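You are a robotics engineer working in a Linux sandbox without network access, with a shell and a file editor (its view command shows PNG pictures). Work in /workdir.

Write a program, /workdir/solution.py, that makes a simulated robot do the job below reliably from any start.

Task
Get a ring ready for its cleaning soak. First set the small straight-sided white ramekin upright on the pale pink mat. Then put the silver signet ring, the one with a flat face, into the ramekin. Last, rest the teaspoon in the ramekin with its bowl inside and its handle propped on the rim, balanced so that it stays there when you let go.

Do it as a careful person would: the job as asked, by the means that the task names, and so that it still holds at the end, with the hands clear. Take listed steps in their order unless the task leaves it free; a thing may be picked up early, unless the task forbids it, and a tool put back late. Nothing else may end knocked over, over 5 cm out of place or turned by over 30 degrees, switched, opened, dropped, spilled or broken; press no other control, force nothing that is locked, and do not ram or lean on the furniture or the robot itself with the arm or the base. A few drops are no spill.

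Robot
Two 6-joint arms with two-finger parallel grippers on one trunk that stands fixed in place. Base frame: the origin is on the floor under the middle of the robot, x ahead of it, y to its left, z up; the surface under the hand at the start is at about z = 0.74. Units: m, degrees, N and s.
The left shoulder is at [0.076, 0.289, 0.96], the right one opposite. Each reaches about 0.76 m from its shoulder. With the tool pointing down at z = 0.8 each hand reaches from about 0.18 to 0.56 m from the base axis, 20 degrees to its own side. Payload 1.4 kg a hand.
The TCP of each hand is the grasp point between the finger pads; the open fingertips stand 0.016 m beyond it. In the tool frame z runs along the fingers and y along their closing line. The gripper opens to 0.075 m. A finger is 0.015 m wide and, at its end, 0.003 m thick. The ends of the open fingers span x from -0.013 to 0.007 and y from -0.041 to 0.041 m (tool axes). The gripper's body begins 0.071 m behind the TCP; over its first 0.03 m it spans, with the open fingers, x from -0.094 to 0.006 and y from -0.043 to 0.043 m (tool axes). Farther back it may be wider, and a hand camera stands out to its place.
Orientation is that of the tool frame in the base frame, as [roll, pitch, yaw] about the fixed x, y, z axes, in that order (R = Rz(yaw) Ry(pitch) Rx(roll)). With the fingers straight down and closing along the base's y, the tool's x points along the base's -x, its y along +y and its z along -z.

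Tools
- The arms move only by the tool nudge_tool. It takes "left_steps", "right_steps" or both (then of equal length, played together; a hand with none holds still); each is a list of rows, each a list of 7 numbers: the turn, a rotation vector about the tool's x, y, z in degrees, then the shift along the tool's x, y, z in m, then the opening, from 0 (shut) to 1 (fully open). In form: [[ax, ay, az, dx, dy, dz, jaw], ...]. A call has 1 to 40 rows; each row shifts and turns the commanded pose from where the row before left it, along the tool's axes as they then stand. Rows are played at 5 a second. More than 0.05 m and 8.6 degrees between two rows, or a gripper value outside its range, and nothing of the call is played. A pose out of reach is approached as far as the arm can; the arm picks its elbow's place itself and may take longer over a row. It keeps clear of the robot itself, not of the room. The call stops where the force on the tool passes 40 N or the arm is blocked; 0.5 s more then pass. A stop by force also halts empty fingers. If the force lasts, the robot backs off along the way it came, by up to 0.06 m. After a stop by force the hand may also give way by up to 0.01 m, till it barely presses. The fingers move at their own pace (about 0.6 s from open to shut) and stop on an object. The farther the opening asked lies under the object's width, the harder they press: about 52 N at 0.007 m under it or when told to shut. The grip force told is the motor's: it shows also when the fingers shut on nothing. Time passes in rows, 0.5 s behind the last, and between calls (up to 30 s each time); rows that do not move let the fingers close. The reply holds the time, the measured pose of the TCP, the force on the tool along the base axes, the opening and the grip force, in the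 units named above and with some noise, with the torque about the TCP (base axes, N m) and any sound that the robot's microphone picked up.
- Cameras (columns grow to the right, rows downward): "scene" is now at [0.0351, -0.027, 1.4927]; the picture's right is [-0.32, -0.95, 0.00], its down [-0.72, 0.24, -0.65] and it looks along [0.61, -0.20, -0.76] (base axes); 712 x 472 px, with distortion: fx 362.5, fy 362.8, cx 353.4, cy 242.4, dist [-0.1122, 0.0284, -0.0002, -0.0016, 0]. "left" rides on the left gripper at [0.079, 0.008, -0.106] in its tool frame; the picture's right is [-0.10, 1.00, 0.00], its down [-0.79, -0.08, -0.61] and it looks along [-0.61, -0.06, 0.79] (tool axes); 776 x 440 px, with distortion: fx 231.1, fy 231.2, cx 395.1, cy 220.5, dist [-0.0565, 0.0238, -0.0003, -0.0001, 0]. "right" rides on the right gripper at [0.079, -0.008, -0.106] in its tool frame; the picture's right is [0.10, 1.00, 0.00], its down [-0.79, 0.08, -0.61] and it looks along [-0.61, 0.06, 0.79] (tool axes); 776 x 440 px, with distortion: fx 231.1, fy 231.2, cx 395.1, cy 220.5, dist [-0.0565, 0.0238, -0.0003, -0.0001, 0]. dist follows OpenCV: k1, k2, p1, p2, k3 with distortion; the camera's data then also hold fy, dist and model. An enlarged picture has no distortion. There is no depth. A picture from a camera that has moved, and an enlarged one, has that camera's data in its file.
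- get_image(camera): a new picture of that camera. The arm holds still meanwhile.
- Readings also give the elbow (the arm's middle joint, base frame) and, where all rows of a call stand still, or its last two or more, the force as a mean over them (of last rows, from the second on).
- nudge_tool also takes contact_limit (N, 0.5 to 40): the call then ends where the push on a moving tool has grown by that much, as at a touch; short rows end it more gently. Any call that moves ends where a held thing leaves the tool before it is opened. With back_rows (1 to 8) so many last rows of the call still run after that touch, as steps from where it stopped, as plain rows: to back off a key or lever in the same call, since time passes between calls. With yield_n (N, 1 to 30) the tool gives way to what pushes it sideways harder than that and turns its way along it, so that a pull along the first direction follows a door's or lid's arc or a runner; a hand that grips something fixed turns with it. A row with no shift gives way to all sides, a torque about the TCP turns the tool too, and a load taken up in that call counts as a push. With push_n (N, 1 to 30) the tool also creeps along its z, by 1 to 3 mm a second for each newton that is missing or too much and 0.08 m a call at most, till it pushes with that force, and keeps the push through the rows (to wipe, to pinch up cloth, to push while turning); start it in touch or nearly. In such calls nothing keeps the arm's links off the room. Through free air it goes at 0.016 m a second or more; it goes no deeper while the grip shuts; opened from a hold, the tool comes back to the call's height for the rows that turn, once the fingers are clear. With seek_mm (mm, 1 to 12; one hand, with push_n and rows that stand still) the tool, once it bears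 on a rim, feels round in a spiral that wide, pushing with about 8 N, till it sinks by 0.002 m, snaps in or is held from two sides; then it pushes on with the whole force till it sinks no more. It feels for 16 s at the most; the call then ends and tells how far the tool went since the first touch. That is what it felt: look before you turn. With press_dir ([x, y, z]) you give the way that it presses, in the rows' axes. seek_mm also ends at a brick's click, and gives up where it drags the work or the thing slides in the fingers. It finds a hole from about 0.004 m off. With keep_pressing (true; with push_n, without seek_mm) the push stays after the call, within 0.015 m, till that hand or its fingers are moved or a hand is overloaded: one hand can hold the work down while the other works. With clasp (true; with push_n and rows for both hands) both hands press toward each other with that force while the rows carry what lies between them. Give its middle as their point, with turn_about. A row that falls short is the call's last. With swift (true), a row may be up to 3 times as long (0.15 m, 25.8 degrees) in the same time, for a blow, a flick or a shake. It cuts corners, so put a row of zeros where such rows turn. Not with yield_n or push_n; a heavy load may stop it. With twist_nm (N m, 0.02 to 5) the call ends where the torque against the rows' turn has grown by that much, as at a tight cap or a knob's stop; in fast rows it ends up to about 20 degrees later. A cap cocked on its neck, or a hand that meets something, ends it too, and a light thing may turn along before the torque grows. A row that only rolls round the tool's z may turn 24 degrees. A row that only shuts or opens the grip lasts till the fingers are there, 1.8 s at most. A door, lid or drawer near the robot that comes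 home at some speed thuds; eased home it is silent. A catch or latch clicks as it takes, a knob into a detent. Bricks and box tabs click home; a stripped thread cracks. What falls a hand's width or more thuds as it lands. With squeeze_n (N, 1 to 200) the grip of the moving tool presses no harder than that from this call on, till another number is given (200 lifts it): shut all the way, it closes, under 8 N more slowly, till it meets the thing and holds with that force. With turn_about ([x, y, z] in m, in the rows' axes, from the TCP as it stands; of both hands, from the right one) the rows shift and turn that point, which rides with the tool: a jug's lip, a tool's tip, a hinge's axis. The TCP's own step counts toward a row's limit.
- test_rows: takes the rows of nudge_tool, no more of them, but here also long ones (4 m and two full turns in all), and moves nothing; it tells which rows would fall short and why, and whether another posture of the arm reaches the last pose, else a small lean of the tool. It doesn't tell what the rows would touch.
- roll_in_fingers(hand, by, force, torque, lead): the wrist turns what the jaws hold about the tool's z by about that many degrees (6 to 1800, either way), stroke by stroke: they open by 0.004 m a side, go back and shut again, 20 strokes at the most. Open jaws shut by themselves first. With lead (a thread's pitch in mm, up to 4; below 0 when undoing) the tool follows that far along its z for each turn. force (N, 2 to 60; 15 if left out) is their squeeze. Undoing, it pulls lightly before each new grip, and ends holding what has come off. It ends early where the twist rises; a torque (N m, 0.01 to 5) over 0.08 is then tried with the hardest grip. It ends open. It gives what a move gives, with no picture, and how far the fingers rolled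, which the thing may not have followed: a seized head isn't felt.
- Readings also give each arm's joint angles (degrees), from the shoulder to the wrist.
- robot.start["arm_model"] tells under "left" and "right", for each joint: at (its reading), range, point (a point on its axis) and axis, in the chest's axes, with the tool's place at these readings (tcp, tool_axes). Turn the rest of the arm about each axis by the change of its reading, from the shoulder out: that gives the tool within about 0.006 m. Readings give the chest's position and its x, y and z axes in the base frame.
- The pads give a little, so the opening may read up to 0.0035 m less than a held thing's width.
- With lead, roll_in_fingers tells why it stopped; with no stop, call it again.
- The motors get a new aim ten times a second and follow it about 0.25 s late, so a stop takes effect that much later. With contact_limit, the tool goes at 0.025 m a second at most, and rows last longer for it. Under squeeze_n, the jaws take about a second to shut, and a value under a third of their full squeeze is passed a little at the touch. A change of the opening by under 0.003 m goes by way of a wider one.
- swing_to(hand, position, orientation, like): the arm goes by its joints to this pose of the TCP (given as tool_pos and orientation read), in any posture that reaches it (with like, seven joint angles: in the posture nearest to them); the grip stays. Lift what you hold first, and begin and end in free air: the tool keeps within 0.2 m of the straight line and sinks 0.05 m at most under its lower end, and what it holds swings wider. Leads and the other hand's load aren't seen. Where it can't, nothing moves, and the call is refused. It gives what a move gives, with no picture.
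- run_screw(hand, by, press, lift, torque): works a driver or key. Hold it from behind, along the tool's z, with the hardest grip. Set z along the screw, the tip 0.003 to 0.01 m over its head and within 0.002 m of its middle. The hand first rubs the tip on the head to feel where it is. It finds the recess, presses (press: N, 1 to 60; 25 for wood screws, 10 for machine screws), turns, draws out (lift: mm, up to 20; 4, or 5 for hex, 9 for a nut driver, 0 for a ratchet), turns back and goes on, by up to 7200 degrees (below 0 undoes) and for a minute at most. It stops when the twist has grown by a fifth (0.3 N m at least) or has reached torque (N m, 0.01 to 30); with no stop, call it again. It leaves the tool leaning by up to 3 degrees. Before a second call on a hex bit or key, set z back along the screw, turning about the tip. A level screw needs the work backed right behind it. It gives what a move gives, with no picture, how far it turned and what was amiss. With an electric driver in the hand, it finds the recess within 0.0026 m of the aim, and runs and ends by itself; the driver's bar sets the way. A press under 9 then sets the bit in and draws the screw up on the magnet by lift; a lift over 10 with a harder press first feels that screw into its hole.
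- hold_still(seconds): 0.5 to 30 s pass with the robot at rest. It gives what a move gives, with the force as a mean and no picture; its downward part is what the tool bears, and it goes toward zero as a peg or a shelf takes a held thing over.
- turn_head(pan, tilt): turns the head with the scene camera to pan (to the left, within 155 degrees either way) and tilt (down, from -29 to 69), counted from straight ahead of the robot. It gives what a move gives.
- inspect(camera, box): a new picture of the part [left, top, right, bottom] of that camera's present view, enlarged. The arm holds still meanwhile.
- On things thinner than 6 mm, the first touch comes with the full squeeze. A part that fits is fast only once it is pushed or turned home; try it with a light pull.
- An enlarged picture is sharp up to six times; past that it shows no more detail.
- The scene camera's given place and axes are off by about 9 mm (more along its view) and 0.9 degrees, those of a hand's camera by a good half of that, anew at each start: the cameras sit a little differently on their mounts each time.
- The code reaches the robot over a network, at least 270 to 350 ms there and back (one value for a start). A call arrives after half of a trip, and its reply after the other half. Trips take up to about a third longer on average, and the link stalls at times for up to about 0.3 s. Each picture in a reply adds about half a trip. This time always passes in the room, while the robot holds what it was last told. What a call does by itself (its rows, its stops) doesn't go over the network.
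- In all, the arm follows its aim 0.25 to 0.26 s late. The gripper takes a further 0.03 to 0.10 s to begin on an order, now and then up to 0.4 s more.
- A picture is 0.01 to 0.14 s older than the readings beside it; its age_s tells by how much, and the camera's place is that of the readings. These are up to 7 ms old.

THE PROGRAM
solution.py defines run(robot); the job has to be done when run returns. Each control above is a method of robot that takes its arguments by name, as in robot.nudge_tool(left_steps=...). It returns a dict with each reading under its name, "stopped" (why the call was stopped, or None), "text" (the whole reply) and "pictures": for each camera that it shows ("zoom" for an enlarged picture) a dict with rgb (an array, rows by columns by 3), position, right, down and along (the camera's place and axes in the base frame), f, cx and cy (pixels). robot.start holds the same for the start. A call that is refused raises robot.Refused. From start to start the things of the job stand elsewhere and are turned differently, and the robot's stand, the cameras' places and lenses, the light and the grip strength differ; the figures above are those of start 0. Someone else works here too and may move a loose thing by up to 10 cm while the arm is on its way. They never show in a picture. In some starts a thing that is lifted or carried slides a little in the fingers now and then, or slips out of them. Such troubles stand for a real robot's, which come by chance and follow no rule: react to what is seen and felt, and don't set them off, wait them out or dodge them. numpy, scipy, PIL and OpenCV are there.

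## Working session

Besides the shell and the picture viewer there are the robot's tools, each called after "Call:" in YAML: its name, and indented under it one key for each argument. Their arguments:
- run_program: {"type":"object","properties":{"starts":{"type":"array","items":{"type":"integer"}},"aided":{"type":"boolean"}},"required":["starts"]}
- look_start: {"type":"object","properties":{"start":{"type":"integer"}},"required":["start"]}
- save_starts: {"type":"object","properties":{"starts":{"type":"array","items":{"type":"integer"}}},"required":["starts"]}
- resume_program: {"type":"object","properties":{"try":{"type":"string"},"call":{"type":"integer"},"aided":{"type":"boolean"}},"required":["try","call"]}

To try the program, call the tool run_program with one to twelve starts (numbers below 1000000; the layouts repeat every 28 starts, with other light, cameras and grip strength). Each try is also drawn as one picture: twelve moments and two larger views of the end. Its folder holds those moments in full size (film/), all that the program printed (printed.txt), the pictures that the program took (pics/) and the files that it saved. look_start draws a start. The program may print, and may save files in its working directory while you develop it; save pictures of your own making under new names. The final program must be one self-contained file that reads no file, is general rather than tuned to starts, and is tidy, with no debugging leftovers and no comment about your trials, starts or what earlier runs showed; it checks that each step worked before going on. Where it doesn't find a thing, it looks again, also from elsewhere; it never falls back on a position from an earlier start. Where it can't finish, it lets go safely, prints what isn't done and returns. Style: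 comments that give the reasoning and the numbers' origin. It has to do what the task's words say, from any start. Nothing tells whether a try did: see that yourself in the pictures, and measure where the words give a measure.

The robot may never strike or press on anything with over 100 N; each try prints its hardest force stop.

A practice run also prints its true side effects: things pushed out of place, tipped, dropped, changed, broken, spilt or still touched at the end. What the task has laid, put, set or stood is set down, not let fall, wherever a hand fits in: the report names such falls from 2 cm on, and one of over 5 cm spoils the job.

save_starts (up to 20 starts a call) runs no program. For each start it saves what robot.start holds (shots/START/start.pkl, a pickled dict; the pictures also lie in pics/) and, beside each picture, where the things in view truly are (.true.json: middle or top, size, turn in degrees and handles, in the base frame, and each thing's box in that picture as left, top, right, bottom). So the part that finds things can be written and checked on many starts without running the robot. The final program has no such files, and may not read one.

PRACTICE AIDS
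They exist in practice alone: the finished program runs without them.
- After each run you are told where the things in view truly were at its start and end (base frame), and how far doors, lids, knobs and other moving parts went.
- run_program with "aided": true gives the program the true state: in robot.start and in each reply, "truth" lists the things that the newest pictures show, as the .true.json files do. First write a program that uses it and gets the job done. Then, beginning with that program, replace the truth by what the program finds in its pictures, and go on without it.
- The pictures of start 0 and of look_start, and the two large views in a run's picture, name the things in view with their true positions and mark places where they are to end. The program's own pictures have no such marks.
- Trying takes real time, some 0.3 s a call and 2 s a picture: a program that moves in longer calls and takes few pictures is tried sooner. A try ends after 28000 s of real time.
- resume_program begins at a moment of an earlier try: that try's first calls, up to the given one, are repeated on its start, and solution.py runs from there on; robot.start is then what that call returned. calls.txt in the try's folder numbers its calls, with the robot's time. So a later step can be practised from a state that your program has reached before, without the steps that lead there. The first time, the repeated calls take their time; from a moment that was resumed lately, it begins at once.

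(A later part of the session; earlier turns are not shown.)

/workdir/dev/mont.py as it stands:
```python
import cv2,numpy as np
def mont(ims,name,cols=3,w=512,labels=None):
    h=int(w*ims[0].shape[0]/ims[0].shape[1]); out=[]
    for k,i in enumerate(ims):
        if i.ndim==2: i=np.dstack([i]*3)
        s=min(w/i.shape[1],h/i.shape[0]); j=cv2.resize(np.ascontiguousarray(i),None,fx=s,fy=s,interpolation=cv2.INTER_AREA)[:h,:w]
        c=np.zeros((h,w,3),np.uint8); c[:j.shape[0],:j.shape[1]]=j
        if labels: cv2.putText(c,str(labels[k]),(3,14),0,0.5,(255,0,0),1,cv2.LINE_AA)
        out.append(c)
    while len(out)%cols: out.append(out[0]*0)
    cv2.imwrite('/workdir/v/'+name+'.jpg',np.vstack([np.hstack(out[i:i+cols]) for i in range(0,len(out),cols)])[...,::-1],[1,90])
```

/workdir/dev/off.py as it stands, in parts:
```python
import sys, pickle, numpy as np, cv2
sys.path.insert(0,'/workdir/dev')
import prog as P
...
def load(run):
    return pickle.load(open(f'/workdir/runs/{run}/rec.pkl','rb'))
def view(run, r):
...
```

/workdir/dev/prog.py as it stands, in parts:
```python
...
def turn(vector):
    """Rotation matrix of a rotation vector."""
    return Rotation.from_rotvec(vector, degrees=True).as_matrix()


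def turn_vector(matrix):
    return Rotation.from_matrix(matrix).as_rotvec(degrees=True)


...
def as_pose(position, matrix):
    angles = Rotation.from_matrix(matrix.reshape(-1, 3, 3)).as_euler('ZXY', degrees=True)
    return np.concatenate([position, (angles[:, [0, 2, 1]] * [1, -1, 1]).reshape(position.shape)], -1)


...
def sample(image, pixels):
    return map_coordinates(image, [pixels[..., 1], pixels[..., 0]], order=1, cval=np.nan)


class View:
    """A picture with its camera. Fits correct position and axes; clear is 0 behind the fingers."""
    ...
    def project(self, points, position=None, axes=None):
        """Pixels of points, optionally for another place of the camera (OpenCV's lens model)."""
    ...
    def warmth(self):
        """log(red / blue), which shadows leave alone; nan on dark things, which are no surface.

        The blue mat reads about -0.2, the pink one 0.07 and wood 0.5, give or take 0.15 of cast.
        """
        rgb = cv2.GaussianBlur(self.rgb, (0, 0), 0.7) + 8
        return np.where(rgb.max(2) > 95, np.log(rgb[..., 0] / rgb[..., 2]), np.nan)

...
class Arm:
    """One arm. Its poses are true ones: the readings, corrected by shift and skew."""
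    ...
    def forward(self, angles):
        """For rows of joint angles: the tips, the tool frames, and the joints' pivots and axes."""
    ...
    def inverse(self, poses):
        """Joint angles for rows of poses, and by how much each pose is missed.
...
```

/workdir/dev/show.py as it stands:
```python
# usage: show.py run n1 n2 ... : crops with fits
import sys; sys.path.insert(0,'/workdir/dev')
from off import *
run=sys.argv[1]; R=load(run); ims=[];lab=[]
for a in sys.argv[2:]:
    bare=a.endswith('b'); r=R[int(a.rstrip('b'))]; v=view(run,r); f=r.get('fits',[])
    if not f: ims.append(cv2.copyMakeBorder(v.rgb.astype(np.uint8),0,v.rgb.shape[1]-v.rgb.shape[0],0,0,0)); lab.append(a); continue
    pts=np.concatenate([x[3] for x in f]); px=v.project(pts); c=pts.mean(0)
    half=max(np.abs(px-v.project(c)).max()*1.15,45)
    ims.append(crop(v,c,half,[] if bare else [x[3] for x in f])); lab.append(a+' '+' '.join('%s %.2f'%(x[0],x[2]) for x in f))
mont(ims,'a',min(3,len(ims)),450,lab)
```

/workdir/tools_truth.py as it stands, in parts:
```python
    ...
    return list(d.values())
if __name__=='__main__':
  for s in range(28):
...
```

```bash
cd /workdir; python3 dev/show.py 016_start5 16 17 18 17b 18b 23; sed -n 150,400p runs/016_start5/out.txt | grep -v "  pic \|fit spoon2 0.[0-2]\|anywhere spoon2 0.[0-4]" | cut -c1-150 | head -120
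```

```text
  115 c80   anywhere spoon2 0.51 (256.9 -363.0 744.0 | 16 0 0) 0.49 (269.0 -428.7 744.0 | 127 0 0)
  115 c82   anywhere spoon2 0.53 (290.4 -357.6 744.0 | 11 0 0) 0.39 (309.3 -350.5 744.0 | 8 0 0)
  115 c83   anywhere spoon2 0.54 (259.7 -362.3 744.0 | 16 0 0) 0.53 (227.4 -354.8 744.0 | 292 0 0)
  135 c84   move left (388.3 155.6 918.6 | -23 -0 -1) err (-1.9 -1.6 -1.4 | 0 -0 -1) F [-8.0, 3.0, -1.6] w 0.0745
  137 c85   move left (462.5 125.4 877.5 | -24 -0 -0) err (-1.1 -0.0 -2.5 | -0 -0 -0) F [-10.3, 3.1, -2.0] w 0.0745
  137 c86   locate left 208 shift [5.7 1.5 1.8] skew [ 0.1 -1.4  1.2]
  138 c87   move left (399.1 175.0 919.2 | -22 1 -1) err (1.5 -0.7 -0.8 | -0 0 -0) F [7.4, -1.9, 1.3] w 0.0745
  142 c88   move left (121.3 408.4 956.7 | 60 0 0) err (-1.0 0.0 1.7 | 0 0 0) F [1.8, 0.8, 1.9] w 0.0199
  148 c89   move left (359.7 103.3 918.5 | -33 -0 -0) err (-1.6 -0.1 -1.5 | -0 -0 -0) F [-7.2, 3.8, -2.1] w 0.0746
  149 c90   move left (426.1 60.4 877.6 | -33 -0 0) err (-2.1 0.7 -2.4 | 0 -0 0) F [-10.9, 6.9, -3.0] w 0.0746
  149 c91   locate left 187 shift [ 5.7 -1.7  0.1] skew [-0.  -1.6  1. ]
  152 c92   move left (360.6 101.0 919.7 | -33 -0 -0) err (0.7 -0.1 -0.3 | -0 -0 -0) F [6.7, -4.9, 1.1] w 0.0746
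  156 c93   move left (121.7 407.7 955.3 | 60 0 0) err (-0.6 -0.6 0.3 | -0 0 0) F [3.6, 1.4, 2.0] w 0.0197
  160 c94   move right (417.8 -295.4 920.1 | 1 -0 -0) err (-1.9 0.6 0.1 | 0 -0 -0) F [-6.6, -0.1, -1.0] w 0.075
  161 c95   move right (492.2 -293.7 878.4 | 1 -0 0) err (-2.2 1.5 -1.6 | 0 -0 0) F [-11.4, -0.7, -2.6] w 0.075
  161 c96   locate right 160 shift [3.4 9.5 1.1] skew [-0.9 -0.2 -2.3]
  163 c97   move right (421.6 -290.2 920.3 | 0 0 -1) err (1.9 1.1 0.3 | 0 0 -0) F [5.7, 0.1, 2.4] w 0.075
  166 c98   move right (176.7 -255.6 956.7 | 20 0 0) err (-0.5 1.5 1.7 | 0 0 0) F [3.2, -1.3, 2.5] w 0.0275
  166 c98   SETBACK in next_step the spoon is not to be seen
  169 c99   move left (38.3 422.6 954.1 | 100 -0 -0) err (0.2 -0.6 -0.9 | 0 -0 -0) F [1.8, -2.0, -1.4] w 0.0197
  171 c100   move right (157.6 -217.4 957.2 | 40 0 -0) err (2.1 2.2 2.2 | -0 0 -0) F [2.2, 0.8, 1.5] w 0.0209
  173 c102 BENCH 303 (412.4 68.8 744.0 | 89 0 0) (444.2 -296.8 744.0 | 89 0 0)
  173 c103   anywhere ramekin 0.48 (446.3 -267.2 744.0 | 0 0 0) 0.29 (424.4 -472.8 744.0 | 0 0 0)
  173 c103   fit ramekin 0.48 (446.3 -267.2 744.0 | 0 0 0)
  173 c104   fit spoon2 0.37 (452.5 -259.9 788.0 | -103 -22 0)
  173 c104   fit ring 0.67 (439.0 -265.7 752.0 | 0 0 0)
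  173 c105   anywhere spoon2 0.54 (660.3 32.7 744.0 | 85 0 0) 0.49 (655.1 33.5 744.0 | 84 0 0)
  173 c106   anywhere spoon2 0.50 (654.0 29.0 744.0 | 84 0 0) 0.43 (374.0 28.1 744.0 | 86 0 0)
  173 c111   anywhere spoon2 0.52 (729.0 -520.8 744.0 | 180 0 0) 0.41 (588.2 -496.8 744.0 | 345 0 0)
  173 c112   anywhere spoon2 0.50 (362.6 147.8 744.0 | 284 0 0) 0.48 (362.3 153.5 744.0 | 284 0 0)
  173 c116   anywhere spoon2 0.61 (132.1 -478.3 744.0 | 278 0 0) 0.42 (210.6 -345.6 744.0 | 287 0 0)
  173 c116   fit spoon2 0.61 (132.9 -481.3 740.0 | 278 0 0)
  173 c116 TRANSFER spoon (132.9 -481.3 740.0 | 278 0 0)
  173 c116   ROUTE spoon None
  173 c116   ROUTE spoon None
  173 c116   SETBACK in transfer no arm can get at the spoon
  192 c117   move left (182.0 321.0 954.7 | 10 -1 -0) err (-0.9 -0.8 -0.3 | -0 -1 -0) F [0.5, 1.3, -2.2] w 0.0197
  194 c118   move right (175.7 -256.2 953.4 | 20 -1 0) err (-1.5 1.0 -1.6 | 0 -1 0) F [-0.5, -0.8, 0.5] w 0.0209
  196 c120 BENCH 330 (412.0 69.0 744.0 | 89 0 0) (443.6 -296.2 744.0 | 89 0 0)
  196 c121   anywhere ramekin 0.66 (445.5 -266.6 744.0 | 0 0 0) 0.30 (415.8 -246.2 744.0 | 0 0 0)
  196 c121   fit ramekin 0.66 (445.5 -266.6 744.0 | 0 0 0)
  196 c122   fit ring 0.67 (437.7 -265.6 752.0 | 0 0 0)
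  196 c123   anywhere spoon2 0.56 (264.3 -357.8 744.0 | 18 0 0) 0.53 (225.1 -339.1 744.0 | 294 0 0)
  196 c123   fit spoon2 0.55 (265.5 -359.3 740.0 | 18 0 0)
  196 c123 TRANSFER spoon (265.5 -359.3 740.0 | 18 0 0)
  196 c123   ROUTE spoon ('right', 'hold', '(64.0 0.0 -0.0 | 0 0 0)', 'goal', '(440.5 -266.6 756.0 | -0 19 0)')
  202 c124   move right (326.5 -340.4 919.5 | 18 0 -0) err (0.0 -0.6 -0.5 | 0 0 -0) F [-3.9, -0.2, -0.8] w 0.0746
  204 c125   move right (326.6 -339.0 802.5 | 18 0 0) err (0.2 0.9 0.5 | -0 0 0) F [0.1, 0.2, 2.0] w 0.0746
  204 c126   locate right 204 shift [7.  3.3 0.6] skew [ 0.9  0.7 -1.6]
  204 c126   SETBACK in confirm the spoon is not where it was
  206 c127   move right (328.8 -344.7 818.6 | 18 -1 2) err (-1.4 0.4 -0.4 | 0 -0 0) F [-0.6, -0.3, -2.7] w 0.0746
  207 c128   move right (326.9 -343.8 919.4 | 18 -1 1) err (-1.9 1.0 -0.6 | 0 -1 0) F [0.2, 0.3, -2.9] w 0.0746
  210 c129   move right (176.7 -257.3 956.1 | 20 0 -0) err (-0.6 -0.1 1.1 | -0 0 -0) F [1.9, 1.5, 2.2] w 0.0346
  210 c130 BENCH 321 (411.4 68.0 744.0 | 89 0 0) (443.3 -297.3 744.0 | 89 0 0)
  210 c131   anywhere ramekin 0.66 (445.0 -267.7 744.0 | 0 0 0) 0.26 (431.6 -465.9 744.0 | 0 0 0)
  210 c131   fit ramekin 0.66 (445.0 -267.7 744.0 | 0 0 0)
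  210 c132   fit ring 0.68 (437.2 -266.7 752.0 | 0 0 0)
  210 c133   anywhere spoon2 0.57 (370.4 -323.5 744.0 | 202 0 0) 0.51 (241.5 -410.9 744.0 | 117 0 0)
  210 c133   fit spoon2 0.57 (370.4 -323.5 744.0 | 202 0 0)
  210 c133 TRANSFER spoon (370.4 -323.5 744.0 | 202 0 0)
  210 c133   ROUTE spoon None
  210 c133   ROUTE spoon ('right', 'hold', '(50.0 0.0 0.9 | 180 -10 0)', 'goal', '(440.0 12.3 744.0 | 300 0 0)')
  217 c134   move right (324.9 -341.8 919.8 | 23 -5 -0) err (0.7 0.8 -0.2 | 0 0 -0) F [-4.3, 1.2, -1.6] w 0.0751
  219 c135   move right (324.4 -342.2 805.3 | 23 -10 0) err (0.3 0.4 -0.7 | 0 -0 0) F [-1.1, -0.4, 1.9] w 0.0751
  219 c136   locate right 174 shift [7.8 0.7 0.4] skew [ 0.7  0.4 -1.8]
  219 c136   SETBACK in confirm the spoon is not where it was
  220 c137   move right (324.1 -344.8 818.8 | 23 -10 0) err (-1.1 0.1 -0.2 | 0 -0 0) F [0.4, 0.0, -4.3] w 0.0751
  222 c138   move right (322.8 -344.8 920.1 | 22 -6 1) err (-1.3 -0.1 0.1 | -0 -0 0) F [-0.6, 0.5, -2.7] w 0.0751
  224 c139   move right (177.4 -256.1 956.2 | 20 0 0) err (0.1 1.1 1.2 | -0 0 0) F [-0.1, 1.8, 0.4] w 0.0317
  224 c140 BENCH 319 (411.3 67.9 744.0 | 89 0 0) (443.2 -297.3 744.0 | 89 0 0)
  224 c141   anywhere ramekin 0.64 (445.2 -267.7 744.0 | 0 0 0) 0.28 (435.3 -461.0 744.0 | 0 0 0)
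  224 c141   fit ramekin 0.64 (445.2 -267.7 744.0 | 0 0 0)
  224 c142   fit ring 0.66 (437.5 -266.7 752.0 | 0 0 0)
  224 c143   anywhere spoon2 0.55 (372.0 -317.3 744.0 | 204 0 0) 0.47 (238.4 -402.6 744.0 | 120 0 0)
  224 c143   fit spoon2 0.55 (372.0 -317.3 744.0 | 204 0 0)
  224 c143 TRANSFER spoon (372.0 -317.3 744.0 | 204 0 0)
  224 c143   ROUTE spoon None
  224 c143   ROUTE spoon ('right', 'hold', '(50.0 0.0 2.1 | 180 10 12)', 'goal', '(480.2 -47.7 744.0 | 120 0 0)')
  232 c144   move right (326.1 -336.4 920.5 | 24 5 6) err (-0.0 0.9 0.5 | 0 0 -0) F [-5.1, 2.3, -2.6] w 0.0748
  233 c145   move right (326.1 -337.1 806.9 | 24 10 12) err (-0.0 0.1 0.9 | 0 0 -0) F [-2.9, 1.1, 2.0] w 0.0748
  233 c146   locate right 216 shift [5.5 1.6 1.3] skew [ 1.2  1.  -1.5]
  233 c146   SETBACK in confirm the spoon is not where it was
  235 c147   move right (321.2 -335.2 817.9 | 24 9 13) err (-2.6 1.0 -1.1 | -0 -0 0) F [-1.6, 0.5, -3.0] w 0.0748
  237 c148   move right (318.8 -333.9 920.9 | 24 4 6) err (-2.4 1.3 0.9 | -0 -1 -0) F [-4.2, -0.1, -3.1] w 0.0748
  239 c149   move right (177.7 -257.2 957.4 | 20 0 0) err (0.5 -0.1 2.4 | -0 0 0) F [2.6, -0.6, 1.8] w 0.039
  239 c150 BENCH 319 (411.8 68.5 744.0 | 89 0 0) (443.6 -296.7 744.0 | 89 0 0)
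  239 c151   anywhere ramekin 0.67 (445.5 -267.2 744.0 | 0 0 0) 0.30 (415.5 -247.3 744.0 | 0 0 0)
  239 c151   fit ramekin 0.67 (445.5 -267.2 744.0 | 0 0 0)
  239 c152   fit ring 0.68 (437.7 -266.2 752.0 | 0 0 0)
  239 c153   anywhere spoon2 0.56 (374.4 -318.9 744.0 | 203 0 0) 0.52 (222.5 -335.8 744.0 | 294 0 0)
  239 c156   anywhere spoon2 0.51 (398.6 -392.4 744.0 | 319 0 0) 0.36 (491.1 -444.7 744.0 | 124 0 0)
  239 c157   anywhere spoon2 0.50 (265.2 -411.3 744.0 | 123 0 0) 0.49 (238.8 -402.0 744.0 | 119 0 0)
  239 c160   anywhere spoon2 0.52 (652.4 32.8 744.0 | 83 0 0) 0.43 (374.8 16.5 744.0 | 87 0 0)
  239 c162   anywhere spoon2 0.51 (652.0 33.6 744.0 | 81 0 0) 0.32 (497.5 -123.6 744.0 | 190 0 0)
  239 c164   anywhere spoon2 0.50 (364.8 134.1 744.0 | 283 0 0) 0.47 (362.6 140.4 744.0 | 284 0 0)
  260 c166   move right (418.5 -319.2 920.3 | -3 -0 0) err (-0.8 0.8 0.3 | 0 -0 0) F [-8.2, 1.7, -1.5] w 0.0749
  261 c167   move right (422.2 -319.9 880.4 | -3 0 -0) err (0.3 0.3 0.4 | -0 0 -0) F [0.3, -0.2, 2.2] w 0.0749
  261 c168   locate right 171 shift [3.5 4.8 1.2] skew [ 0.1  0.3 -2.2]
  263 c169   move right (418.2 -315.5 921.3 | -4 1 -1) err (-1.3 1.2 1.3 | -0 0 0) F [1.6, 0.6, -1.4] w 0.0749
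  266 c170   move right (176.2 -256.3 955.6 | 20 0 0) err (-1.1 0.9 0.6 | -0 0 0) F [4.5, -0.1, 2.7] w 0.0228
  269 c171   move left (359.9 100.7 919.4 | -34 -0 -0) err (-0.7 -1.5 -0.6 | -0 -0 -0) F [-4.3, 3.3, -1.1] w 0.075
  271 c172   move left (426.3 57.7 878.8 | -33 -0 -0) err (-1.1 -0.5 -1.2 | 0 -0 -0) F [-11.9, 6.9, -2.0] w 0.075
  271 c173   locate left 180 shift [ 4.9 -2.7  0.1] skew [ 0.  -1.5  1.1]
  273 c174   move left (361.5 99.3 919.6 | -33 0 -0) err (1.9 -1.4 -0.4 | -0 0 -0) F [6.7, -5.0, 2.0] w 0.075
  276 c175   move left (183.3 321.8 955.9 | 10 0 0) err (0.4 -0.0 0.9 | -0 0 0) F [1.3, -1.3, -0.7] w 0.0198
  279 c176   move right (418.7 -296.8 921.0 | 1 -0 0) err (-1.1 0.1 1.0 | 0 -0 0) F [-9.5, 0.6, -1.4] w 0.0748
  281 c177   move right (492.5 -296.2 878.7 | 1 -0 0) err (-1.1 0.1 -1.3 | 0 -0 0) F [-10.0, -0.7, -2.4] w 0.0748
  281 c178   locate right 147 shift [ 3.6 11.2 -1.3] skew [-1.3 -0.4 -2.5]
  283 c179   move right (421.9 -291.4 920.4 | 0 0 -1) err (2.2 0.1 0.4 | -0 0 -0) F [8.9, 1.0, 1.7] w 0.0748
  286 c180   move right (176.0 -256.3 956.1 | 20 0 0) err (-1.3 0.9 1.1 | 0 0 0) F [-0.9, 0.2, -0.4] w 0.0268
  286 c180   SETBACK in next_step the spoon is not to be seen
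  289 c181   move left (122.3 407.4 953.4 | 60 -0 0) err (0.0 -1.0 -1.6 | 0 -0 0) F [0.5, -1.9, -0.7] w 0.0198
  290 c183 BENCH 343 (411.9 69.0 744.0 | 89 0 0) (443.6 -296.5 744.0 | 89 0 0)
  290 c184   anywhere ramekin 0.64 (445.7 -266.7 744.0 | 0 0 0) 0.29 (416.2 -245.9 744.0 | 0 0 0)
  290 c184   fit ramekin 0.64 (445.7 -266.7 744.0 | 0 0 0)
  290 c185   fit ring 0.64 (438.2 -265.7 752.0 | 0 0 0)
  290 c186   anywhere spoon2 0.52 (291.6 -369.3 744.0 | 18 0 0) 0.51 (220.9 -342.3 744.0 | 285 0 0)
  290 c187   anywhere spoon2 0.51 (291.4 -369.6 744.0 | 18 0 0) 0.48 (221.2 -342.7 744.0 | 285 0 0)
  290 c188   anywhere spoon2 0.51 (301.9 -367.7 744.0 | 21 0 0) 0.42 (347.4 -356.3 744.0 | 195 0 0)
  290 c190   anywhere spoon2 0.58 (290.1 -369.8 744.0 | 18 0 0) 0.49 (265.0 -477.7 744.0 | 114 0 0)
```

View /workdir/v/a.jpg

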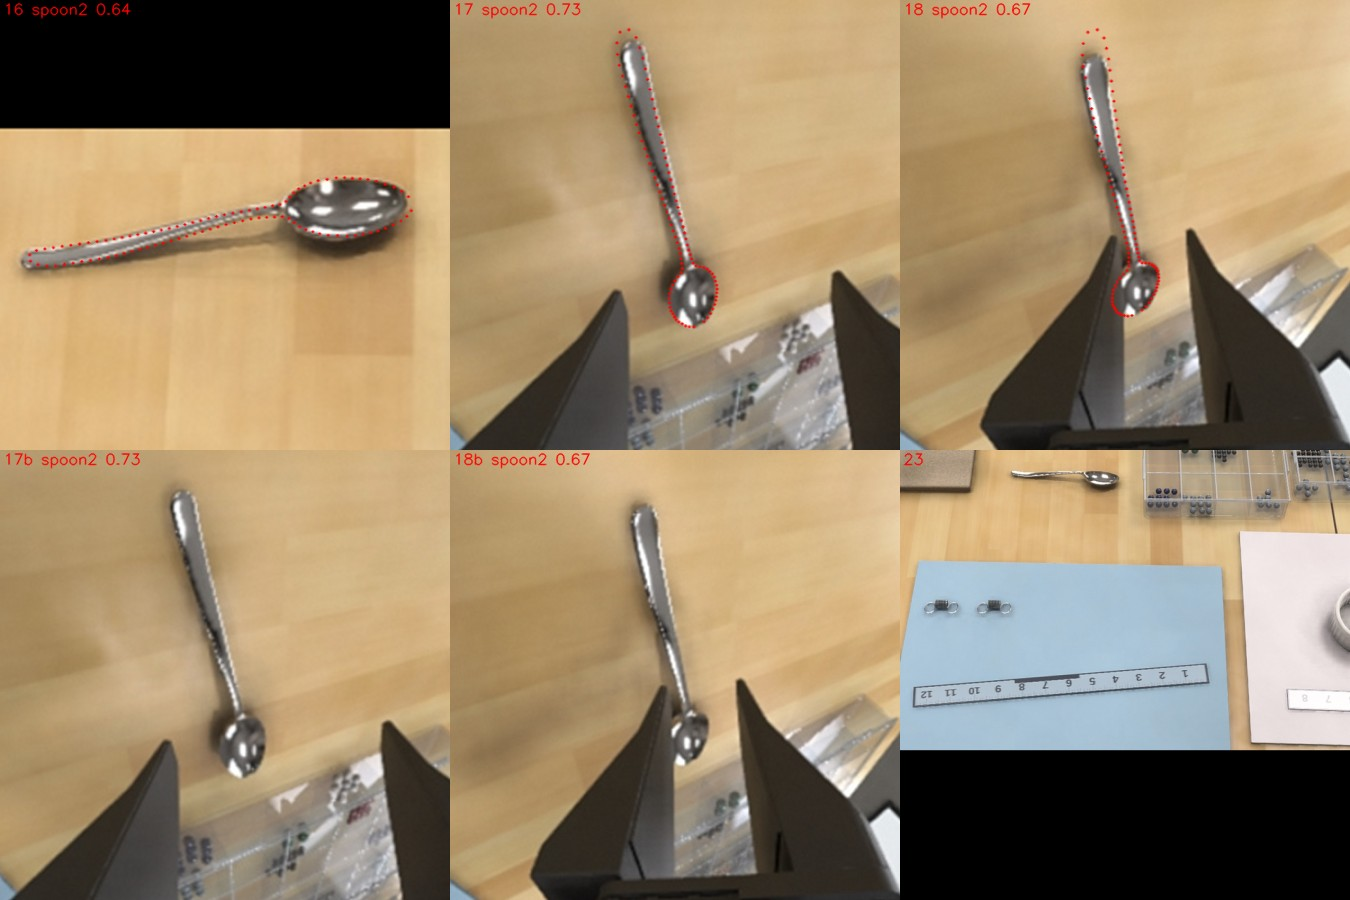

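```bash
cd /workdir; grep -n "locate\|SETBACK\|TRANSFER\|ROUTE\|TRUE spoon\|TRUE ring\|BENCH" runs/016_start6/out.txt | cut -c1-170 | head -120; grep -n -B12 -A6 "out of reach" runs/016_start24/out.txt | cut -c1-250
```

```text
2:    0 c0       TRUE ring (0.224, 0.336, 0.748) -143.0 0
3:    0 c0       TRUE spoon (0.342, 0.564, 0.747) -137.0 0
7:    9 c4 BENCH 275 (130.3 239.5 744.0 | 44 0 0) (411.5 84.1 744.0 | 134 0 0)
8:    9 c4   locate left 218 shift [-2.8 20.6  0.4] skew [ 2.3  3.4 -0.6]
9:    9 c4   locate right 252 shift [-1.8 18.5 -3.6] skew [-0.3  0.4 -3.4]
13:    9 c5 TRANSFER ramekin (216.4 220.8 744.0 | 0 0 0)
14:    9 c5   ROUTE ramekin ('right', 'hold', '(33.0 -0.0 14.0 | 90 20 0)', 'goal', '(391.5 94.1 744.0 | 315 0 0)')
18:   17 c8   locate right 112 shift [ -2.2  19.8 -18.1] skew [-0.6 -0.1 -3.3]
24:   21 c11   SETBACK in confirm the ramekin is not where it was
29:   29 c15 BENCH 275 (130.2 240.1 744.0 | 44 0 0) (411.3 84.7 744.0 | 133 0 0)
33:   29 c16 TRANSFER ramekin (216.6 221.1 744.0 | 0 0 0)
34:   29 c16   ROUTE ramekin ('right', 'hold', '(31.9 8.5 14.0 | 105 20 0)', 'goal', '(391.3 94.7 744.0 | 300 0 0)')
38:   39 c19   locate right 102 shift [ -3.8  20.4 -19.1] skew [-1.3 -0.4 -3.4]
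44:   42 c22   SETBACK in confirm the ramekin is not where it was
49:   52 c26 BENCH 275 (130.5 239.9 744.0 | 44 0 0) (411.6 84.6 744.0 | 134 0 0)
53:   52 c27 TRANSFER ramekin (216.9 221.3 744.0 | 0 0 0)
54:   52 c27   ROUTE ramekin ('left', 'hold', '(31.9 8.5 14.0 | -75 20 0)', 'goal', '(391.6 94.6 744.0 | 45 0 0)')
58:   61 c30   locate left 182 shift [-2.4 28.9 -4.9] skew [4.1 1.4 0.3]
71:   73 c37   locate left 107 shift [-0.4 30.5 -3.5] skew [4.7 1.7 0.6]
86:   89 c47 BENCH 275 (130.6 239.3 744.0 | 44 0 0) (411.8 84.1 744.0 | 134 0 0)
97:   89 c50 TRANSFER ring (221.5 355.3 744.0 | 0 0 0)
98:   89 c50   ROUTE ring None
99:   89 c50   ROUTE ring ('left', 'hold', '(-1.3 -4.8 2.5 | 75 -30 0)', 'goal', '(251.1 253.5 744.0 | 280 0 0)')
103:   98 c53   locate left 123 shift [ 3.9  5.6 -1.5] skew [ 2.1  4.1 -0.8]
112:  109 c61       TRUE ring (0.221, 0.336, 0.748) -143.0 0
115:  113 c62       TRUE ring (0.252, 0.254, 0.769) 137.0 6
118:  113 c63   locate left 79 shift [ 3.1 16.2 -6.3] skew [ 2.6  4.1 -2.5]
119:  115 c64       TRUE ring (0.255, 0.243, 0.762) 139.0 6
122:  116 c65       TRUE ring (0.254, 0.243, 0.758) 139.0 6
123:  118 c66       TRUE ring (0.253, 0.243, 0.755) 139.0 6
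124:  119 c67       TRUE ring (0.254, 0.243, 0.752) 139.0 6
125:  120 c68       TRUE ring (0.253, 0.243, 0.749) 139.0 6
127:  122 c70       TRUE ring (0.254, 0.243, 0.748) 139.0 0
134:  130 c74 BENCH 275 (132.1 320.8 744.0 | 134 0 0) (411.6 84.4 744.0 | 134 0 0)
145:  130 c77 TRANSFER ring (248.4 260.3 744.0 | 0 0 0)
146:  130 c77   ROUTE ring ('left', 'hold', '(0.9 -3.2 2.1 | -75 20 0)', 'goal', '(390.9 93.5 752.0 | 45 0 0)')
150:  142 c80   locate left 189 shift [-3.7 26.4 -4.9] skew [3.6 2.  0.3]
159:  152 c87       TRUE ring (0.257, 0.245, 0.749) 141.0 2
162:  156 c88       TRUE ring (0.397, 0.079, 0.801) -174.0 1
165:  156 c89   locate left 110 shift [ 0.8 31.2 -4. ] skew [4.7 1.5 0.7]
167:  159 c90       TRUE ring (0.392, 0.076, 0.773) -174.0 2
170:  160 c91       TRUE ring (0.392, 0.076, 0.757) -174.0 2
172:  162 c92       TRUE ring (0.393, 0.077, 0.756) -174.0 0
179:  170 c96 BENCH 275 (130.6 239.3 744.0 | 44 0 0) (411.6 84.3 744.0 | 134 0 0)
194:  170 c101 TRANSFER spoon (252.4 -81.1 740.0 | 320 0 0)
195:  170 c101   ROUTE spoon ('left', 'hold', '(64.0 0.0 0.5 | 0 5 0)', 'goal', '(387.3 97.3 756.0 | -30 19 0)')
199:  184 c104   locate left 72 shift [ 5.5 36.2 -4.8] skew [ 4.9 -1.2 -0.1]
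201:  184 c104   SETBACK in confirm the spoon is not where it was
206:  194 c108 BENCH 275 (130.9 239.6 744.0 | 44 0 0) (412.0 84.6 744.0 | 134 0 0)
237:  194 c121 TRANSFER spoon (304.4 552.3 740.0 | 43 0 0)
238:  194 c121   ROUTE spoon ('left', 'hold', '(64.0 0.0 -0.0 | 0 0 0)', 'goal', '(387.6 97.8 756.0 | -30 19 0)')
242:  215 c124   locate left 0 shift [ 5.5 36.2 -4.8] skew [ 4.9 -1.2 -0.1]
244:  215 c124   SETBACK in confirm the spoon is not where it was
249:  221 c128 BENCH 275 (130.7 239.4 744.0 | 44 0 0) (411.7 84.3 744.0 | 134 0 0)
260:  221 c131 TRANSFER spoon (304.8 551.8 740.0 | 43 0 0)
261:  221 c131   ROUTE spoon ('left', 'hold', '(64.0 0.0 1.0 | 0 10 0)', 'goal', '(387.4 97.4 756.0 | -30 19 0)')
265:  231 c134   locate left 0 shift [ 5.5 36.2 -4.8] skew [ 4.9 -1.2 -0.1]
267:  231 c134   SETBACK in confirm the spoon is not where it was
272:  238 c138 BENCH 275 (130.6 239.3 744.0 | 44 0 0) (411.6 84.2 744.0 | 134 0 0)
283:  238 c141 TRANSFER spoon (304.4 552.0 740.0 | 43 0 0)
284:  238 c141   ROUTE spoon ('left', 'hold', '(64.0 0.0 -0.0 | 0 0 0)', 'goal', '(387.4 97.1 756.0 | -30 19 0)')
288:  247 c144   locate left 0 shift [ 5.5 36.2 -4.8] skew [ 4.9 -1.2 -0.1]
290:  247 c144   SETBACK in confirm the spoon is not where it was
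295:  254 c148 BENCH 275 (130.7 239.0 744.0 | 44 0 0) (411.8 84.0 744.0 | 134 0 0)
306:  254 c151 TRANSFER spoon (304.7 551.5 740.0 | 43 0 0)
307:  254 c151   ROUTE spoon ('left', 'hold', '(64.0 0.0 1.0 | 0 10 0)', 'goal', '(387.5 96.8 756.0 | -30 19 0)')
311:  264 c154   locate left 0 shift [ 5.5 36.2 -4.8] skew [ 4.9 -1.2 -0.1]
313:  264 c154   SETBACK in confirm the spoon is not where it was
115-  102 c62       TRUE spoon (0.578, 0.234, 0.747) 163.0 5
116-  102 c62   grip 0 -> 0.0058 (593.7 244.8 745.1 | -17 15 0)
117-  102 c62   PATH bend 0.08 z 71 72 73 23 24 25 26 27 29 30 31 32 33 35 36 37 38 39 40 70 71 72 73 74 76 77 78 79 80
118-  110 c63       TRUE spoon (0.404, -0.157, 0.808) 124.0 17
119-  112 c64       TRUE spoon (0.41, -0.204, 0.802) 120.0 18
120-  112 c64   move left (416.1 -217.7 821.7 | -60 34 -0) err (-0.6 -0.3 -2.6 | -0 -0 -0) F [1.5, -4.1, -0.2] w 0.0058
121-  112 c65       TRUE spoon (0.41, -0.204, 0.803) 120.0 18
122-  112 c65   pic 18 left 
123-  112 c65   locate left 72 shift [ 5.  21.7 -9. ] skew [ 3.  -0.3  2.4]
124-  112 c65   fit ramekin 0.57 (390.4 -170.7 744.0 | 0 0 0)
125-  112 c65   HOLD (72.7 -0.3 3.9 | -2 15 1)
126-  114 c66       TRUE spoon (0.409, -0.205, 0.802) 120.0 18
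127:  114 c66   TEXT left hand out of reach, approached as far as the arm can: row 2 (row 2: the arm is stretched; short by 0.004 m and 0.0 degrees)
128:  114 c66   SETBACK in move the left arm stopped (out of reach)
129-  114 c66   PATH bend 0.08 z 104 102 100 97 95 93 91 89 87 57 54 52 50 48 46 44 41 39 37 35 33 31 28 26 24 22 72 70 68
130-  115 c67       TRUE ring (0.385, -0.181, 0.756) -162.0 0
131-  115 c67       TRUE spoon (0.407, -0.204, 0.8) 119.0 17
132:  115 c67   TEXT left hand out of reach, approached as far as the arm can: row 2 (row 2: the arm is stretched; short by 0.04 m and 2.0 degrees)
133:  115 c67   SETBACK in move the left arm stopped (out of reach)
134-  116 c68       TRUE spoon (0.41, -0.209, 0.779) 115.0 20
135-  116 c68   grip 0.026 -> 0.0261 (418.0 -209.6 806.9 | -60 33 2)
136-  118 c69   move left (412.4 -201.8 805.1 | -60 30 1) err (-5.6 7.8 -13.9 | -0 -2 -0) F [1.2, -1.3, -2.5] w 0.0261
137-  120 c70   move left (305.4 -49.6 924.0 | -61 14 1) err (-1.4 1.7 4.0 | -0 -1 -0) F [1.3, 0.1, -1.1] w 0.0261
138-  126 c71   move left (125.8 410.8 963.8 | 59 1 1) err (3.1 2.6 8.8 | -1 1 1) F [2.2, 1.0, 2.1] w 0.02
139-  126 c72   pic 19 scene 
```

```bash
cd /workdir; cat > dev/bundle.py <<'EOF'
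import sys; sys.path.insert(0,'/workdir/dev')
from off import *
from scipy.optimize import least_squares
def obs(run):
    n=int(run.split('start')[1])
    class Rb: start=pickle.load(open(f'/workdir/shots/{n}/start.pkl','rb'))
    arms={s:P.Arm(Rb,s) for s in ('left','right')}
    out=[]; lm=None
    for r in load(run):
        side=r['name'].split()[0]
        if side not in arms or 'cam' not in r: continue
        c=r['cam']
        if c[4] is None: continue
        a=arms[side]; v=view(run,r); raw=P.View(dict(r['pic'],rgb=v.rgb))
        hand=raw.axes@a.lens_axes.T; tip=raw.position-hand@a.lens
        a.shift=np.zeros(3); a.skew=np.eye(3)
        q,miss=a.inverse(P.as_pose(tip,hand)[None])
        pts=c[4]; facing=np.cross(v.position-pts[:,0],pts[:,1]-pts[:,0])[:,2]>0
        pts=pts-facing[:,None,None]*[0,0,0.004]
        at,ahead=v.project(pts).swapaxes(0,1); nrm=(ahead-at)[:,::-1]*[-1,1]; nrm/=np.linalg.norm(nrm,axis=1,keepdims=True)+1e-12
        off=np.arange(-5,5.1,0.25); val=P.sample(v.warmth(),at[:,None]+off[:,None]*nrm[:,None])
        m,w=val[:,:-24],val[:,24:]
        rise=np.nan_to_num(np.where((w>.2)&(m<.28)&(w-m>.17),val[:,15:-9]-val[:,9:-15],0)); ok=rise.max(1)>.05
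        edge=at+off[12:-12][rise.argmax(1),None]*nrm
        tru=v.axes@a.lens_axes.T
        out.append(dict(n=r['n'],side=side,arm=a,v=raw,q=q[0],tip=tip,hand=hand,lens=c[5],pts=pts[ok,0],edge=edge[ok],nrm=nrm[ok],
            shift=v.position-tru@c[5]-tip,skew=P.turn_vector(tru@hand.T)))
    return out
def pose(o,dq,B,extra=np.zeros(6)):
    a=o['arm']; t,R,_,_=a.forward(np.array([o['q'],o['q']+dq]))
    Rb=P.turn([0,0,B[3]]); c=np.array([.4,0,0])
    skew=P.turn(extra[3:])@Rb@R[1]@R[0].T; tip=Rb@(o['tip']+t[1]-t[0]-c)+c+B[:3]+extra[:3]
    return tip,skew
def res(o,tip,skew,cam):
    h=skew@o['hand']; px=o['v'].project(o['pts'],tip+h@o['lens'],h@P.turn(cam)@o['arm'].lens_axes)
    return ((px-o['edge'])*o['nrm']).sum(1)
if __name__=='__main__':
  for run in sys.argv[1:]:
    O=[o for o in obs(run) if len(o['pts'])>30]
    def unpack(x,o):
        k=0 if o['side']=='left' else 1
        return x[4+9*k:10+9*k]*2, x[:4]*[.012,.012,.002,1], x[10+9*k:13+9*k]*.5
    def f(x):
        r=[]
        for i,o in enumerate(O):
            dq,B,cam=unpack(x,o); r.append(res(o,*pose(o,dq,B,x[22+6*i:28+6*i]*np.repeat([.003,.5],3)),cam))
        r=np.concatenate(r); return np.r_[np.sign(r)*np.sqrt(np.log1p(r**2)),2*x]
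    x=least_squares(f,np.zeros(22+6*len(O))).x
    print(run,'B',(x[:4]*[12,12,2,1]).round(1),'L',(x[4:10]*2).round(1),(x[10:13]*.5).round(1),'R',(x[13:19]*2).round(1),(x[19:22]*.5).round(1))
    for i,o in enumerate(O):
        dq,B,cam=unpack(x,o); e=x[22+6*i:28+6*i]*np.repeat([.003,.5],3); tip,skew=pose(o,dq,B,e)
        print('  %2d %-5s n%3d q'%(o['n'],o['side'],len(o['pts'])),o['q'].round().astype(int),'old',(o['shift']*1e3).round().astype(int),'new',((tip-o['tip'])*1e3).round().astype(int),P.turn_vector(skew).round(1),'extra',(e*np.repeat([1e3,1],3)).round(1),'rms %.2f'%np.median(np.abs(res(o,tip,skew,cam))))
EOF
python3 dev/bundle.py 016_start6 016_start5 016_start24 016_start21 016_start3 014_start26
```

```text
016_start6 B [ 5.3 11.3 -0.4 -1. ] L [-0.6  0.2  0.1  3.   2.7  0.3] [ 0.5  0.2 -0.3] R [ 1.5  1.8 -0.1 -1.1  1.1  3.2] [-0.1  0.1 -0.2]
   2 right n115 q [ 68  57  50  54  82 -24] old [ -2  20 -18] new [ -3  19 -16] [-1.   0.3 -3. ] extra [ 0.5  0.5 -0.1  0.1 -0.  -0. ] rms 0.16
   6 right n106 q [ 68  64  35  66  77 -39] old [ -4  20 -19] new [ -4  19 -16] [-1.5  0.2 -3. ] extra [-1.2  0.9 -0.5 -0.2 -0.1 -0.2] rms 0.15
  10 left  n202 q [ 20 -15 150  29  73 -53] old [-2 29 -5] new [-2 28 -4] [3.7 2.1 0.4] extra [-1.8 -0.5 -0.4  0.1 -0.2 -0.1] rms 0.25
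  12 left  n107 q [ 29  29 113  15  87   0] old [ 0 30 -4] new [ 0 30 -3] [4.  1.9 0.7] extra [-0.6  1.1  1.4  0.3  0.2 -0. ] rms 0.16
  17 left  n132 q [-39  25 132  50  69  29] old [ 4  6 -2] new [-1 13  4] [-0.1  4.1 -1.2] extra [ 2.7 -1.1  0.4  0.1 -0.1  0.4] rms 0.33
  19 left  n 80 q [ 10  37 117  51  86   5] old [ 3 16 -6] new [ 4 24  5] [ 3.1  2.6 -1.5] extra [ 4.  -2.  -1.7 -0.  -0.2 -0.1] rms 0.36
  24 left  n223 q [ 11 -16 156  25  71 -60] old [-4 26 -5] new [-4 26 -4] [3.2 2.6 0.4] extra [-1.3 -1.4 -0.1  0.  -0.3  0. ] rms 0.33
  26 left  n110 q [ 34  26 111  19  89   4] old [ 1 31 -4] new [ 1 30 -4] [4.1 1.5 0.8] extra [-0.5  0.6  1.3  0.3  0.2 -0. ] rms 0.08
  33 left  n 73 q [60 65 41 65 91 20] old [ 6 36 -5] new [ 6 35 -4] [ 4.4 -0.8  0.3] extra [-1.4  2.7 -1.3  0.3 -0.1  0.1] rms 0.19
016_start5 B [5.6 3.8 0.2 0.9] L [ 0.8 -0.1 -0.1 -0.7  0.9  0.8] [-0.2 -0.3  0. ] R [-0.8  0.2 -0.1  1.2 -0.8  1.7] [-0.3 -0.3 -0.1]
   2 right n167 q [38 41 81 38 93  6] old [ 5 -4 -1] new [ 4 -4 -2] [-0.   1.9 -1.3] extra [ 0.3 -2.8  0.1 -0.3  0.1 -0.1] rms 0.22
   4 right n163 q [ 10  26 119  15  88  -6] old [ 4  2 -1] new [ 3  3 -2] [ 1.   1.8 -1.2] extra [-0.9  0.7 -0.  -0.1  0.2 -0.1] rms 0.13
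   9 right n113 q [49 60 51 48 92  2] old [ 3 -3 -2] new [ 3 -3 -3] [-0.5  1.8 -1.1] extra [-0.4 -0.8 -0.8 -0.5 -0.   0.1] rms 0.07
  11 right n143 q [  6  24 114  20  91   4] old [ 5  5 -2] new [ 5  5 -2] [ 1.2  1.5 -1.2] extra [ 0.4  2.3  0.  -0.   0.1 -0.1] rms 0.20
  17 left  n 90 q [ 24  70  39  40  91 -62] old [  2 -24   1] new [ 2 -1  3] [ 0.3 -0.8  1.1] extra [-2.  -1.3 -0.3  0.3  0.1 -0.2] rms 0.57
  34 left  n242 q [20 49 54 76 87 -4] old [6 1 2] new [5 2 1] [ 0.4 -1.2  1.1] extra [ 0.5  2.   1.1 -0.2 -0.1  0.2] rms 0.29
  35 left  n216 q [34 54 46 81 89 -1] old [ 6 -2  0] new [ 6 -1  0] [ 0.3 -1.3  0.9] extra [ 0.5  0.2 -0.5 -0.  -0.1  0. ] rms 0.31
  36 right n160 q [ 1 49 55 76 91 -2] old [3 9 1] new [6 5 0] [ 0.7  1.1 -1.5] extra [ 0.8  1.6  0.3 -0.1 -0.2  0. ] rms 0.21
  56 right n210 q [ -7  19 121  40  89 -27] old [7 3 1] new [6 4 1] [ 1.1  1.1 -1.5] extra [ 0.6  0.5  0.3  0.1 -0.1  0. ] rms 0.21
  61 right n182 q [ -2  25 115  48  95 -26] old [8 1 0] new [7 1 0] [ 0.8  0.9 -1.8] extra [ 1.5 -1.4 -0.1  0.3 -0.3 -0.2] rms 0.21
  66 right n217 q [-13  15 125  38  75 -37] old [6 2 1] new [5 3 1] [ 1.3  1.4 -1.3] extra [-1.  -1.1  0.1  0.1 -0.1  0.1] rms 0.18
  83 right n184 q [-3 29 86 63 91 -1] old [4 5 1] new [5 3 1] [ 0.8  1.  -1.8] extra [-0.8  0.1  0.8 -0.  -0.2 -0.2] rms 0.26
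  84 left  n207 q [33 54 45 82 89 -1] old [ 5 -3  0] new [ 5 -2  0] [ 0.4 -1.2  1. ] extra [-0.2 -0.8 -0.5  0.  -0.1  0.1] rms 0.32
  85 right n149 q [ 0 50 52 77 90 -3] old [ 4 11 -1] new [6 4 0] [ 0.6  1.2 -1.6] extra [ 0.5  0.8 -0.4 -0.1 -0.1 -0.1] rms 0.25
  94 right n231 q [ -8  25 113  43  89 -29] old [7 3 1] new [6 4 0] [ 1.1  1.1 -1.5] extra [ 0.6  0.2  0.3  0.2 -0.1  0. ] rms 0.23
016_start24 B [-0.6 -2.   0.6 -1.1] L [-1.7  0.3  0.3  1.8  1.5  0.6] [0.1 0.1 0. ] R [ 1.6 -0.  -0.2 -1.5  0.3  2.1] [-0.  -0.3 -0. ]
   2 right n177 q [47 49 66 49 89  1] old [-4 13  2] new [-4 13  2] [ 1.4 -1.1 -1.8] extra [ 0.4 -0.7 -1.1 -0.1 -0.1 -0.2] rms 0.26
   4 right n255 q [ 25  24 122  16  88  -7] old [-1 12  5] new [-1 12  5] [ 1.2 -1.6 -1.6] extra [-0.9  0.4  2.1  0.2 -0.2  0. ] rms 0.23
   9 right n120 q [54 62 50 46 86 -6] old [-7 12  2] new [-7 12  1] [ 1.4 -0.7 -1.6] extra [-1.1 -2.  -2.3 -0.3 -0.1  0. ] rms 0.13
  11 right n193 q [ 20  18 125  14  93   3] old [ 0 13  6] new [ 0 13  5] [ 1.5 -1.8 -1.5] extra [-0.1  1.8  2.1  0.3 -0.2  0.1] rms 0.19
  16 left  n 72 q [  7  64  43  57  84 -10] old [-2 15  1] new [-2 15 -3] [1.5 2.3 1.5] extra [ 1.9 -0.9  1.3 -0.1  0.  -0. ] rms 0.15
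  18 left  n 72 q [56 72 29 42 87 -5] old [ 5 22 -9] new [ 9 20 -9] [2.8 0.7 2.1] extra [-0.2  1.2 -0.7  0.3 -0.   0.2] rms 0.20
016_start21 B [12.6 -2.2  0.5  0.1] L [-1.2  0.4 -0.2  1.3 -1.3  0.9] [-0.  -0.   0.1] R [ 0.6 -0.2 -0.   0.9  1.9  1.8] [ 0.   0.2 -0. ]
   2 right n200 q [41 40 81 38 86 -4] old [ 8 -4  1] new [ 9 -4  1] [-1.7 -0.4 -1.7] extra [-1.   0.3  0.4 -0.3 -0.1 -0.1] rms 0.21
   4 right n119 q [  5  28 116  17  90   4] old [9 0 1] new [10 -2  2] [-1.2  0.5 -1.7] extra [ 0.4  1.5  0.8  0.1 -0.  -0. ] rms 0.19
   9 right n130 q [39 57 59 44 92  7] old [12 -7 -1] new [11 -6  0] [-1.1 -0.2 -1.4] extra [ 1.6 -3.  -1.5  0.2  0.1  0.3] rms 0.27
  11 right n192 q [ 10  26 112  22  87  -5] old [ 9 -3  1] new [10 -3  2] [-1.3  0.4 -1.7] extra [-0.1  0.   0.8  0.1 -0.1 -0.1] rms 0.24
  16 left  n 45 q [ 18  61  51  54 106 110] old [10  4 -2] new [10  8 -3] [-1.   1.6  1.9] extra [-0.3 -0.2  0.1 -0.   0.   0. ] rms 0.11
  18 left  n111 q [ 41  46  88  50  71 -40] old [12  4  2] new [12  3  1] [0.2 2.3 2.3] extra [ 1.1 -0.2  0.3  0.   0.2  0. ] rms 0.35
  23 right n132 q [ 58  50  70  59  90 -46] old [ 9 -6  3] new [10 -6  3] [-1.9 -1.6 -1.2] extra [-1.1  0.4  0.  -0.3 -0.3 -0.1] rms 0.09
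  25 right n175 q [10 36 91 36 86 -5] old [10 -1  0] new [10 -2  1] [-1.3  0.5 -1.6] extra [ 0.3  1.1  0.2  0.2 -0.  -0. ] rms 0.21
016_start3 B [20.2 -2.8  0.5 -0.2] L [-1.4 -0.5  0.3  0.  -1.   0.1] [-0.1 -0.  -0. ] R [ 0.7  0.1 -0.4 -0.6  1.4  0. ] [-0.1 -0.1  0. ]
   2 right n187 q [46 35 90 36 89  2] old [23  1  2] new [23  1  2] [-0.5 -1.8 -0. ] extra [-0.2 -0.9 -0.2 -0.3 -0.1 -0. ] rms 0.21
   4 right n127 q [  6  20 127  14  91   6] old [24  1  4] new [25  0  4] [-0.9 -1.3  0. ] extra [-0.1  2.2  2.   0.4 -0.2  0. ] rms 0.20
   9 right n116 q [51 56 62 43 91  6] old [22 -1  1] new [21  0  1] [-0.5 -1.9 -0. ] extra [-1.  -2.6 -1.4 -0.4 -0.2 -0. ] rms 0.09
  11 right n171 q [ 11  19 123  20  88  -4] old [24 -3  4] new [25 -3  3] [-1.  -1.4  0.1] extra [ 0.6 -0.6  1.1  0.1 -0.1  0.1] rms 0.14
  18 left  n 68 q [20 72 30 60 92  3] old [25  4  3] new [25  5  4] [-0.9  0.3  0.8] extra [ 0.8 -1.2  0.6 -0.   0.1 -0.2] rms 0.14
  26 left  n202 q [ 33  34 115   7  66 -43] old [25  6  3] new [24  5  3] [-0.9  0.5  0.9] extra [ 0.6  1.9 -0.4 -0.1  0.1  0.1] rms 0.25
  31 right n107 q [ 50  62  49  70  88 -49] old [23  2  1] new [23  2  1] [-0.3 -1.9  0.3] extra [ 0.2  0.3 -1.5 -0.1 -0.2 -0.1] rms 0.13
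  33 right n159 q [ 12  26 106  31  89  -3] old [27  0  2] new [25 -1  3] [-0.9 -1.3  0.1] extra [ 0.3  0.7  0.9  0.2 -0.1  0.1] rms 0.16Traceback (most recent call last):
  File "/workdir/dev/bundle.py", line 39, in <module>
    O=[o for o in obs(run) if len(o['pts'])>30]
                  ~~~^^^^^
  File "/workdir/dev/bundle.py", line 18, in obs
    pts=c[4]; facing=np.cross(v.position-pts[:,0],pts[:,1]-pts[:,0])[:,2]>0
                              ~~~~~~~~~~^~~~~~~~~
ValueError: operands could not be broadcast together with shapes (3,) (2,) 
```

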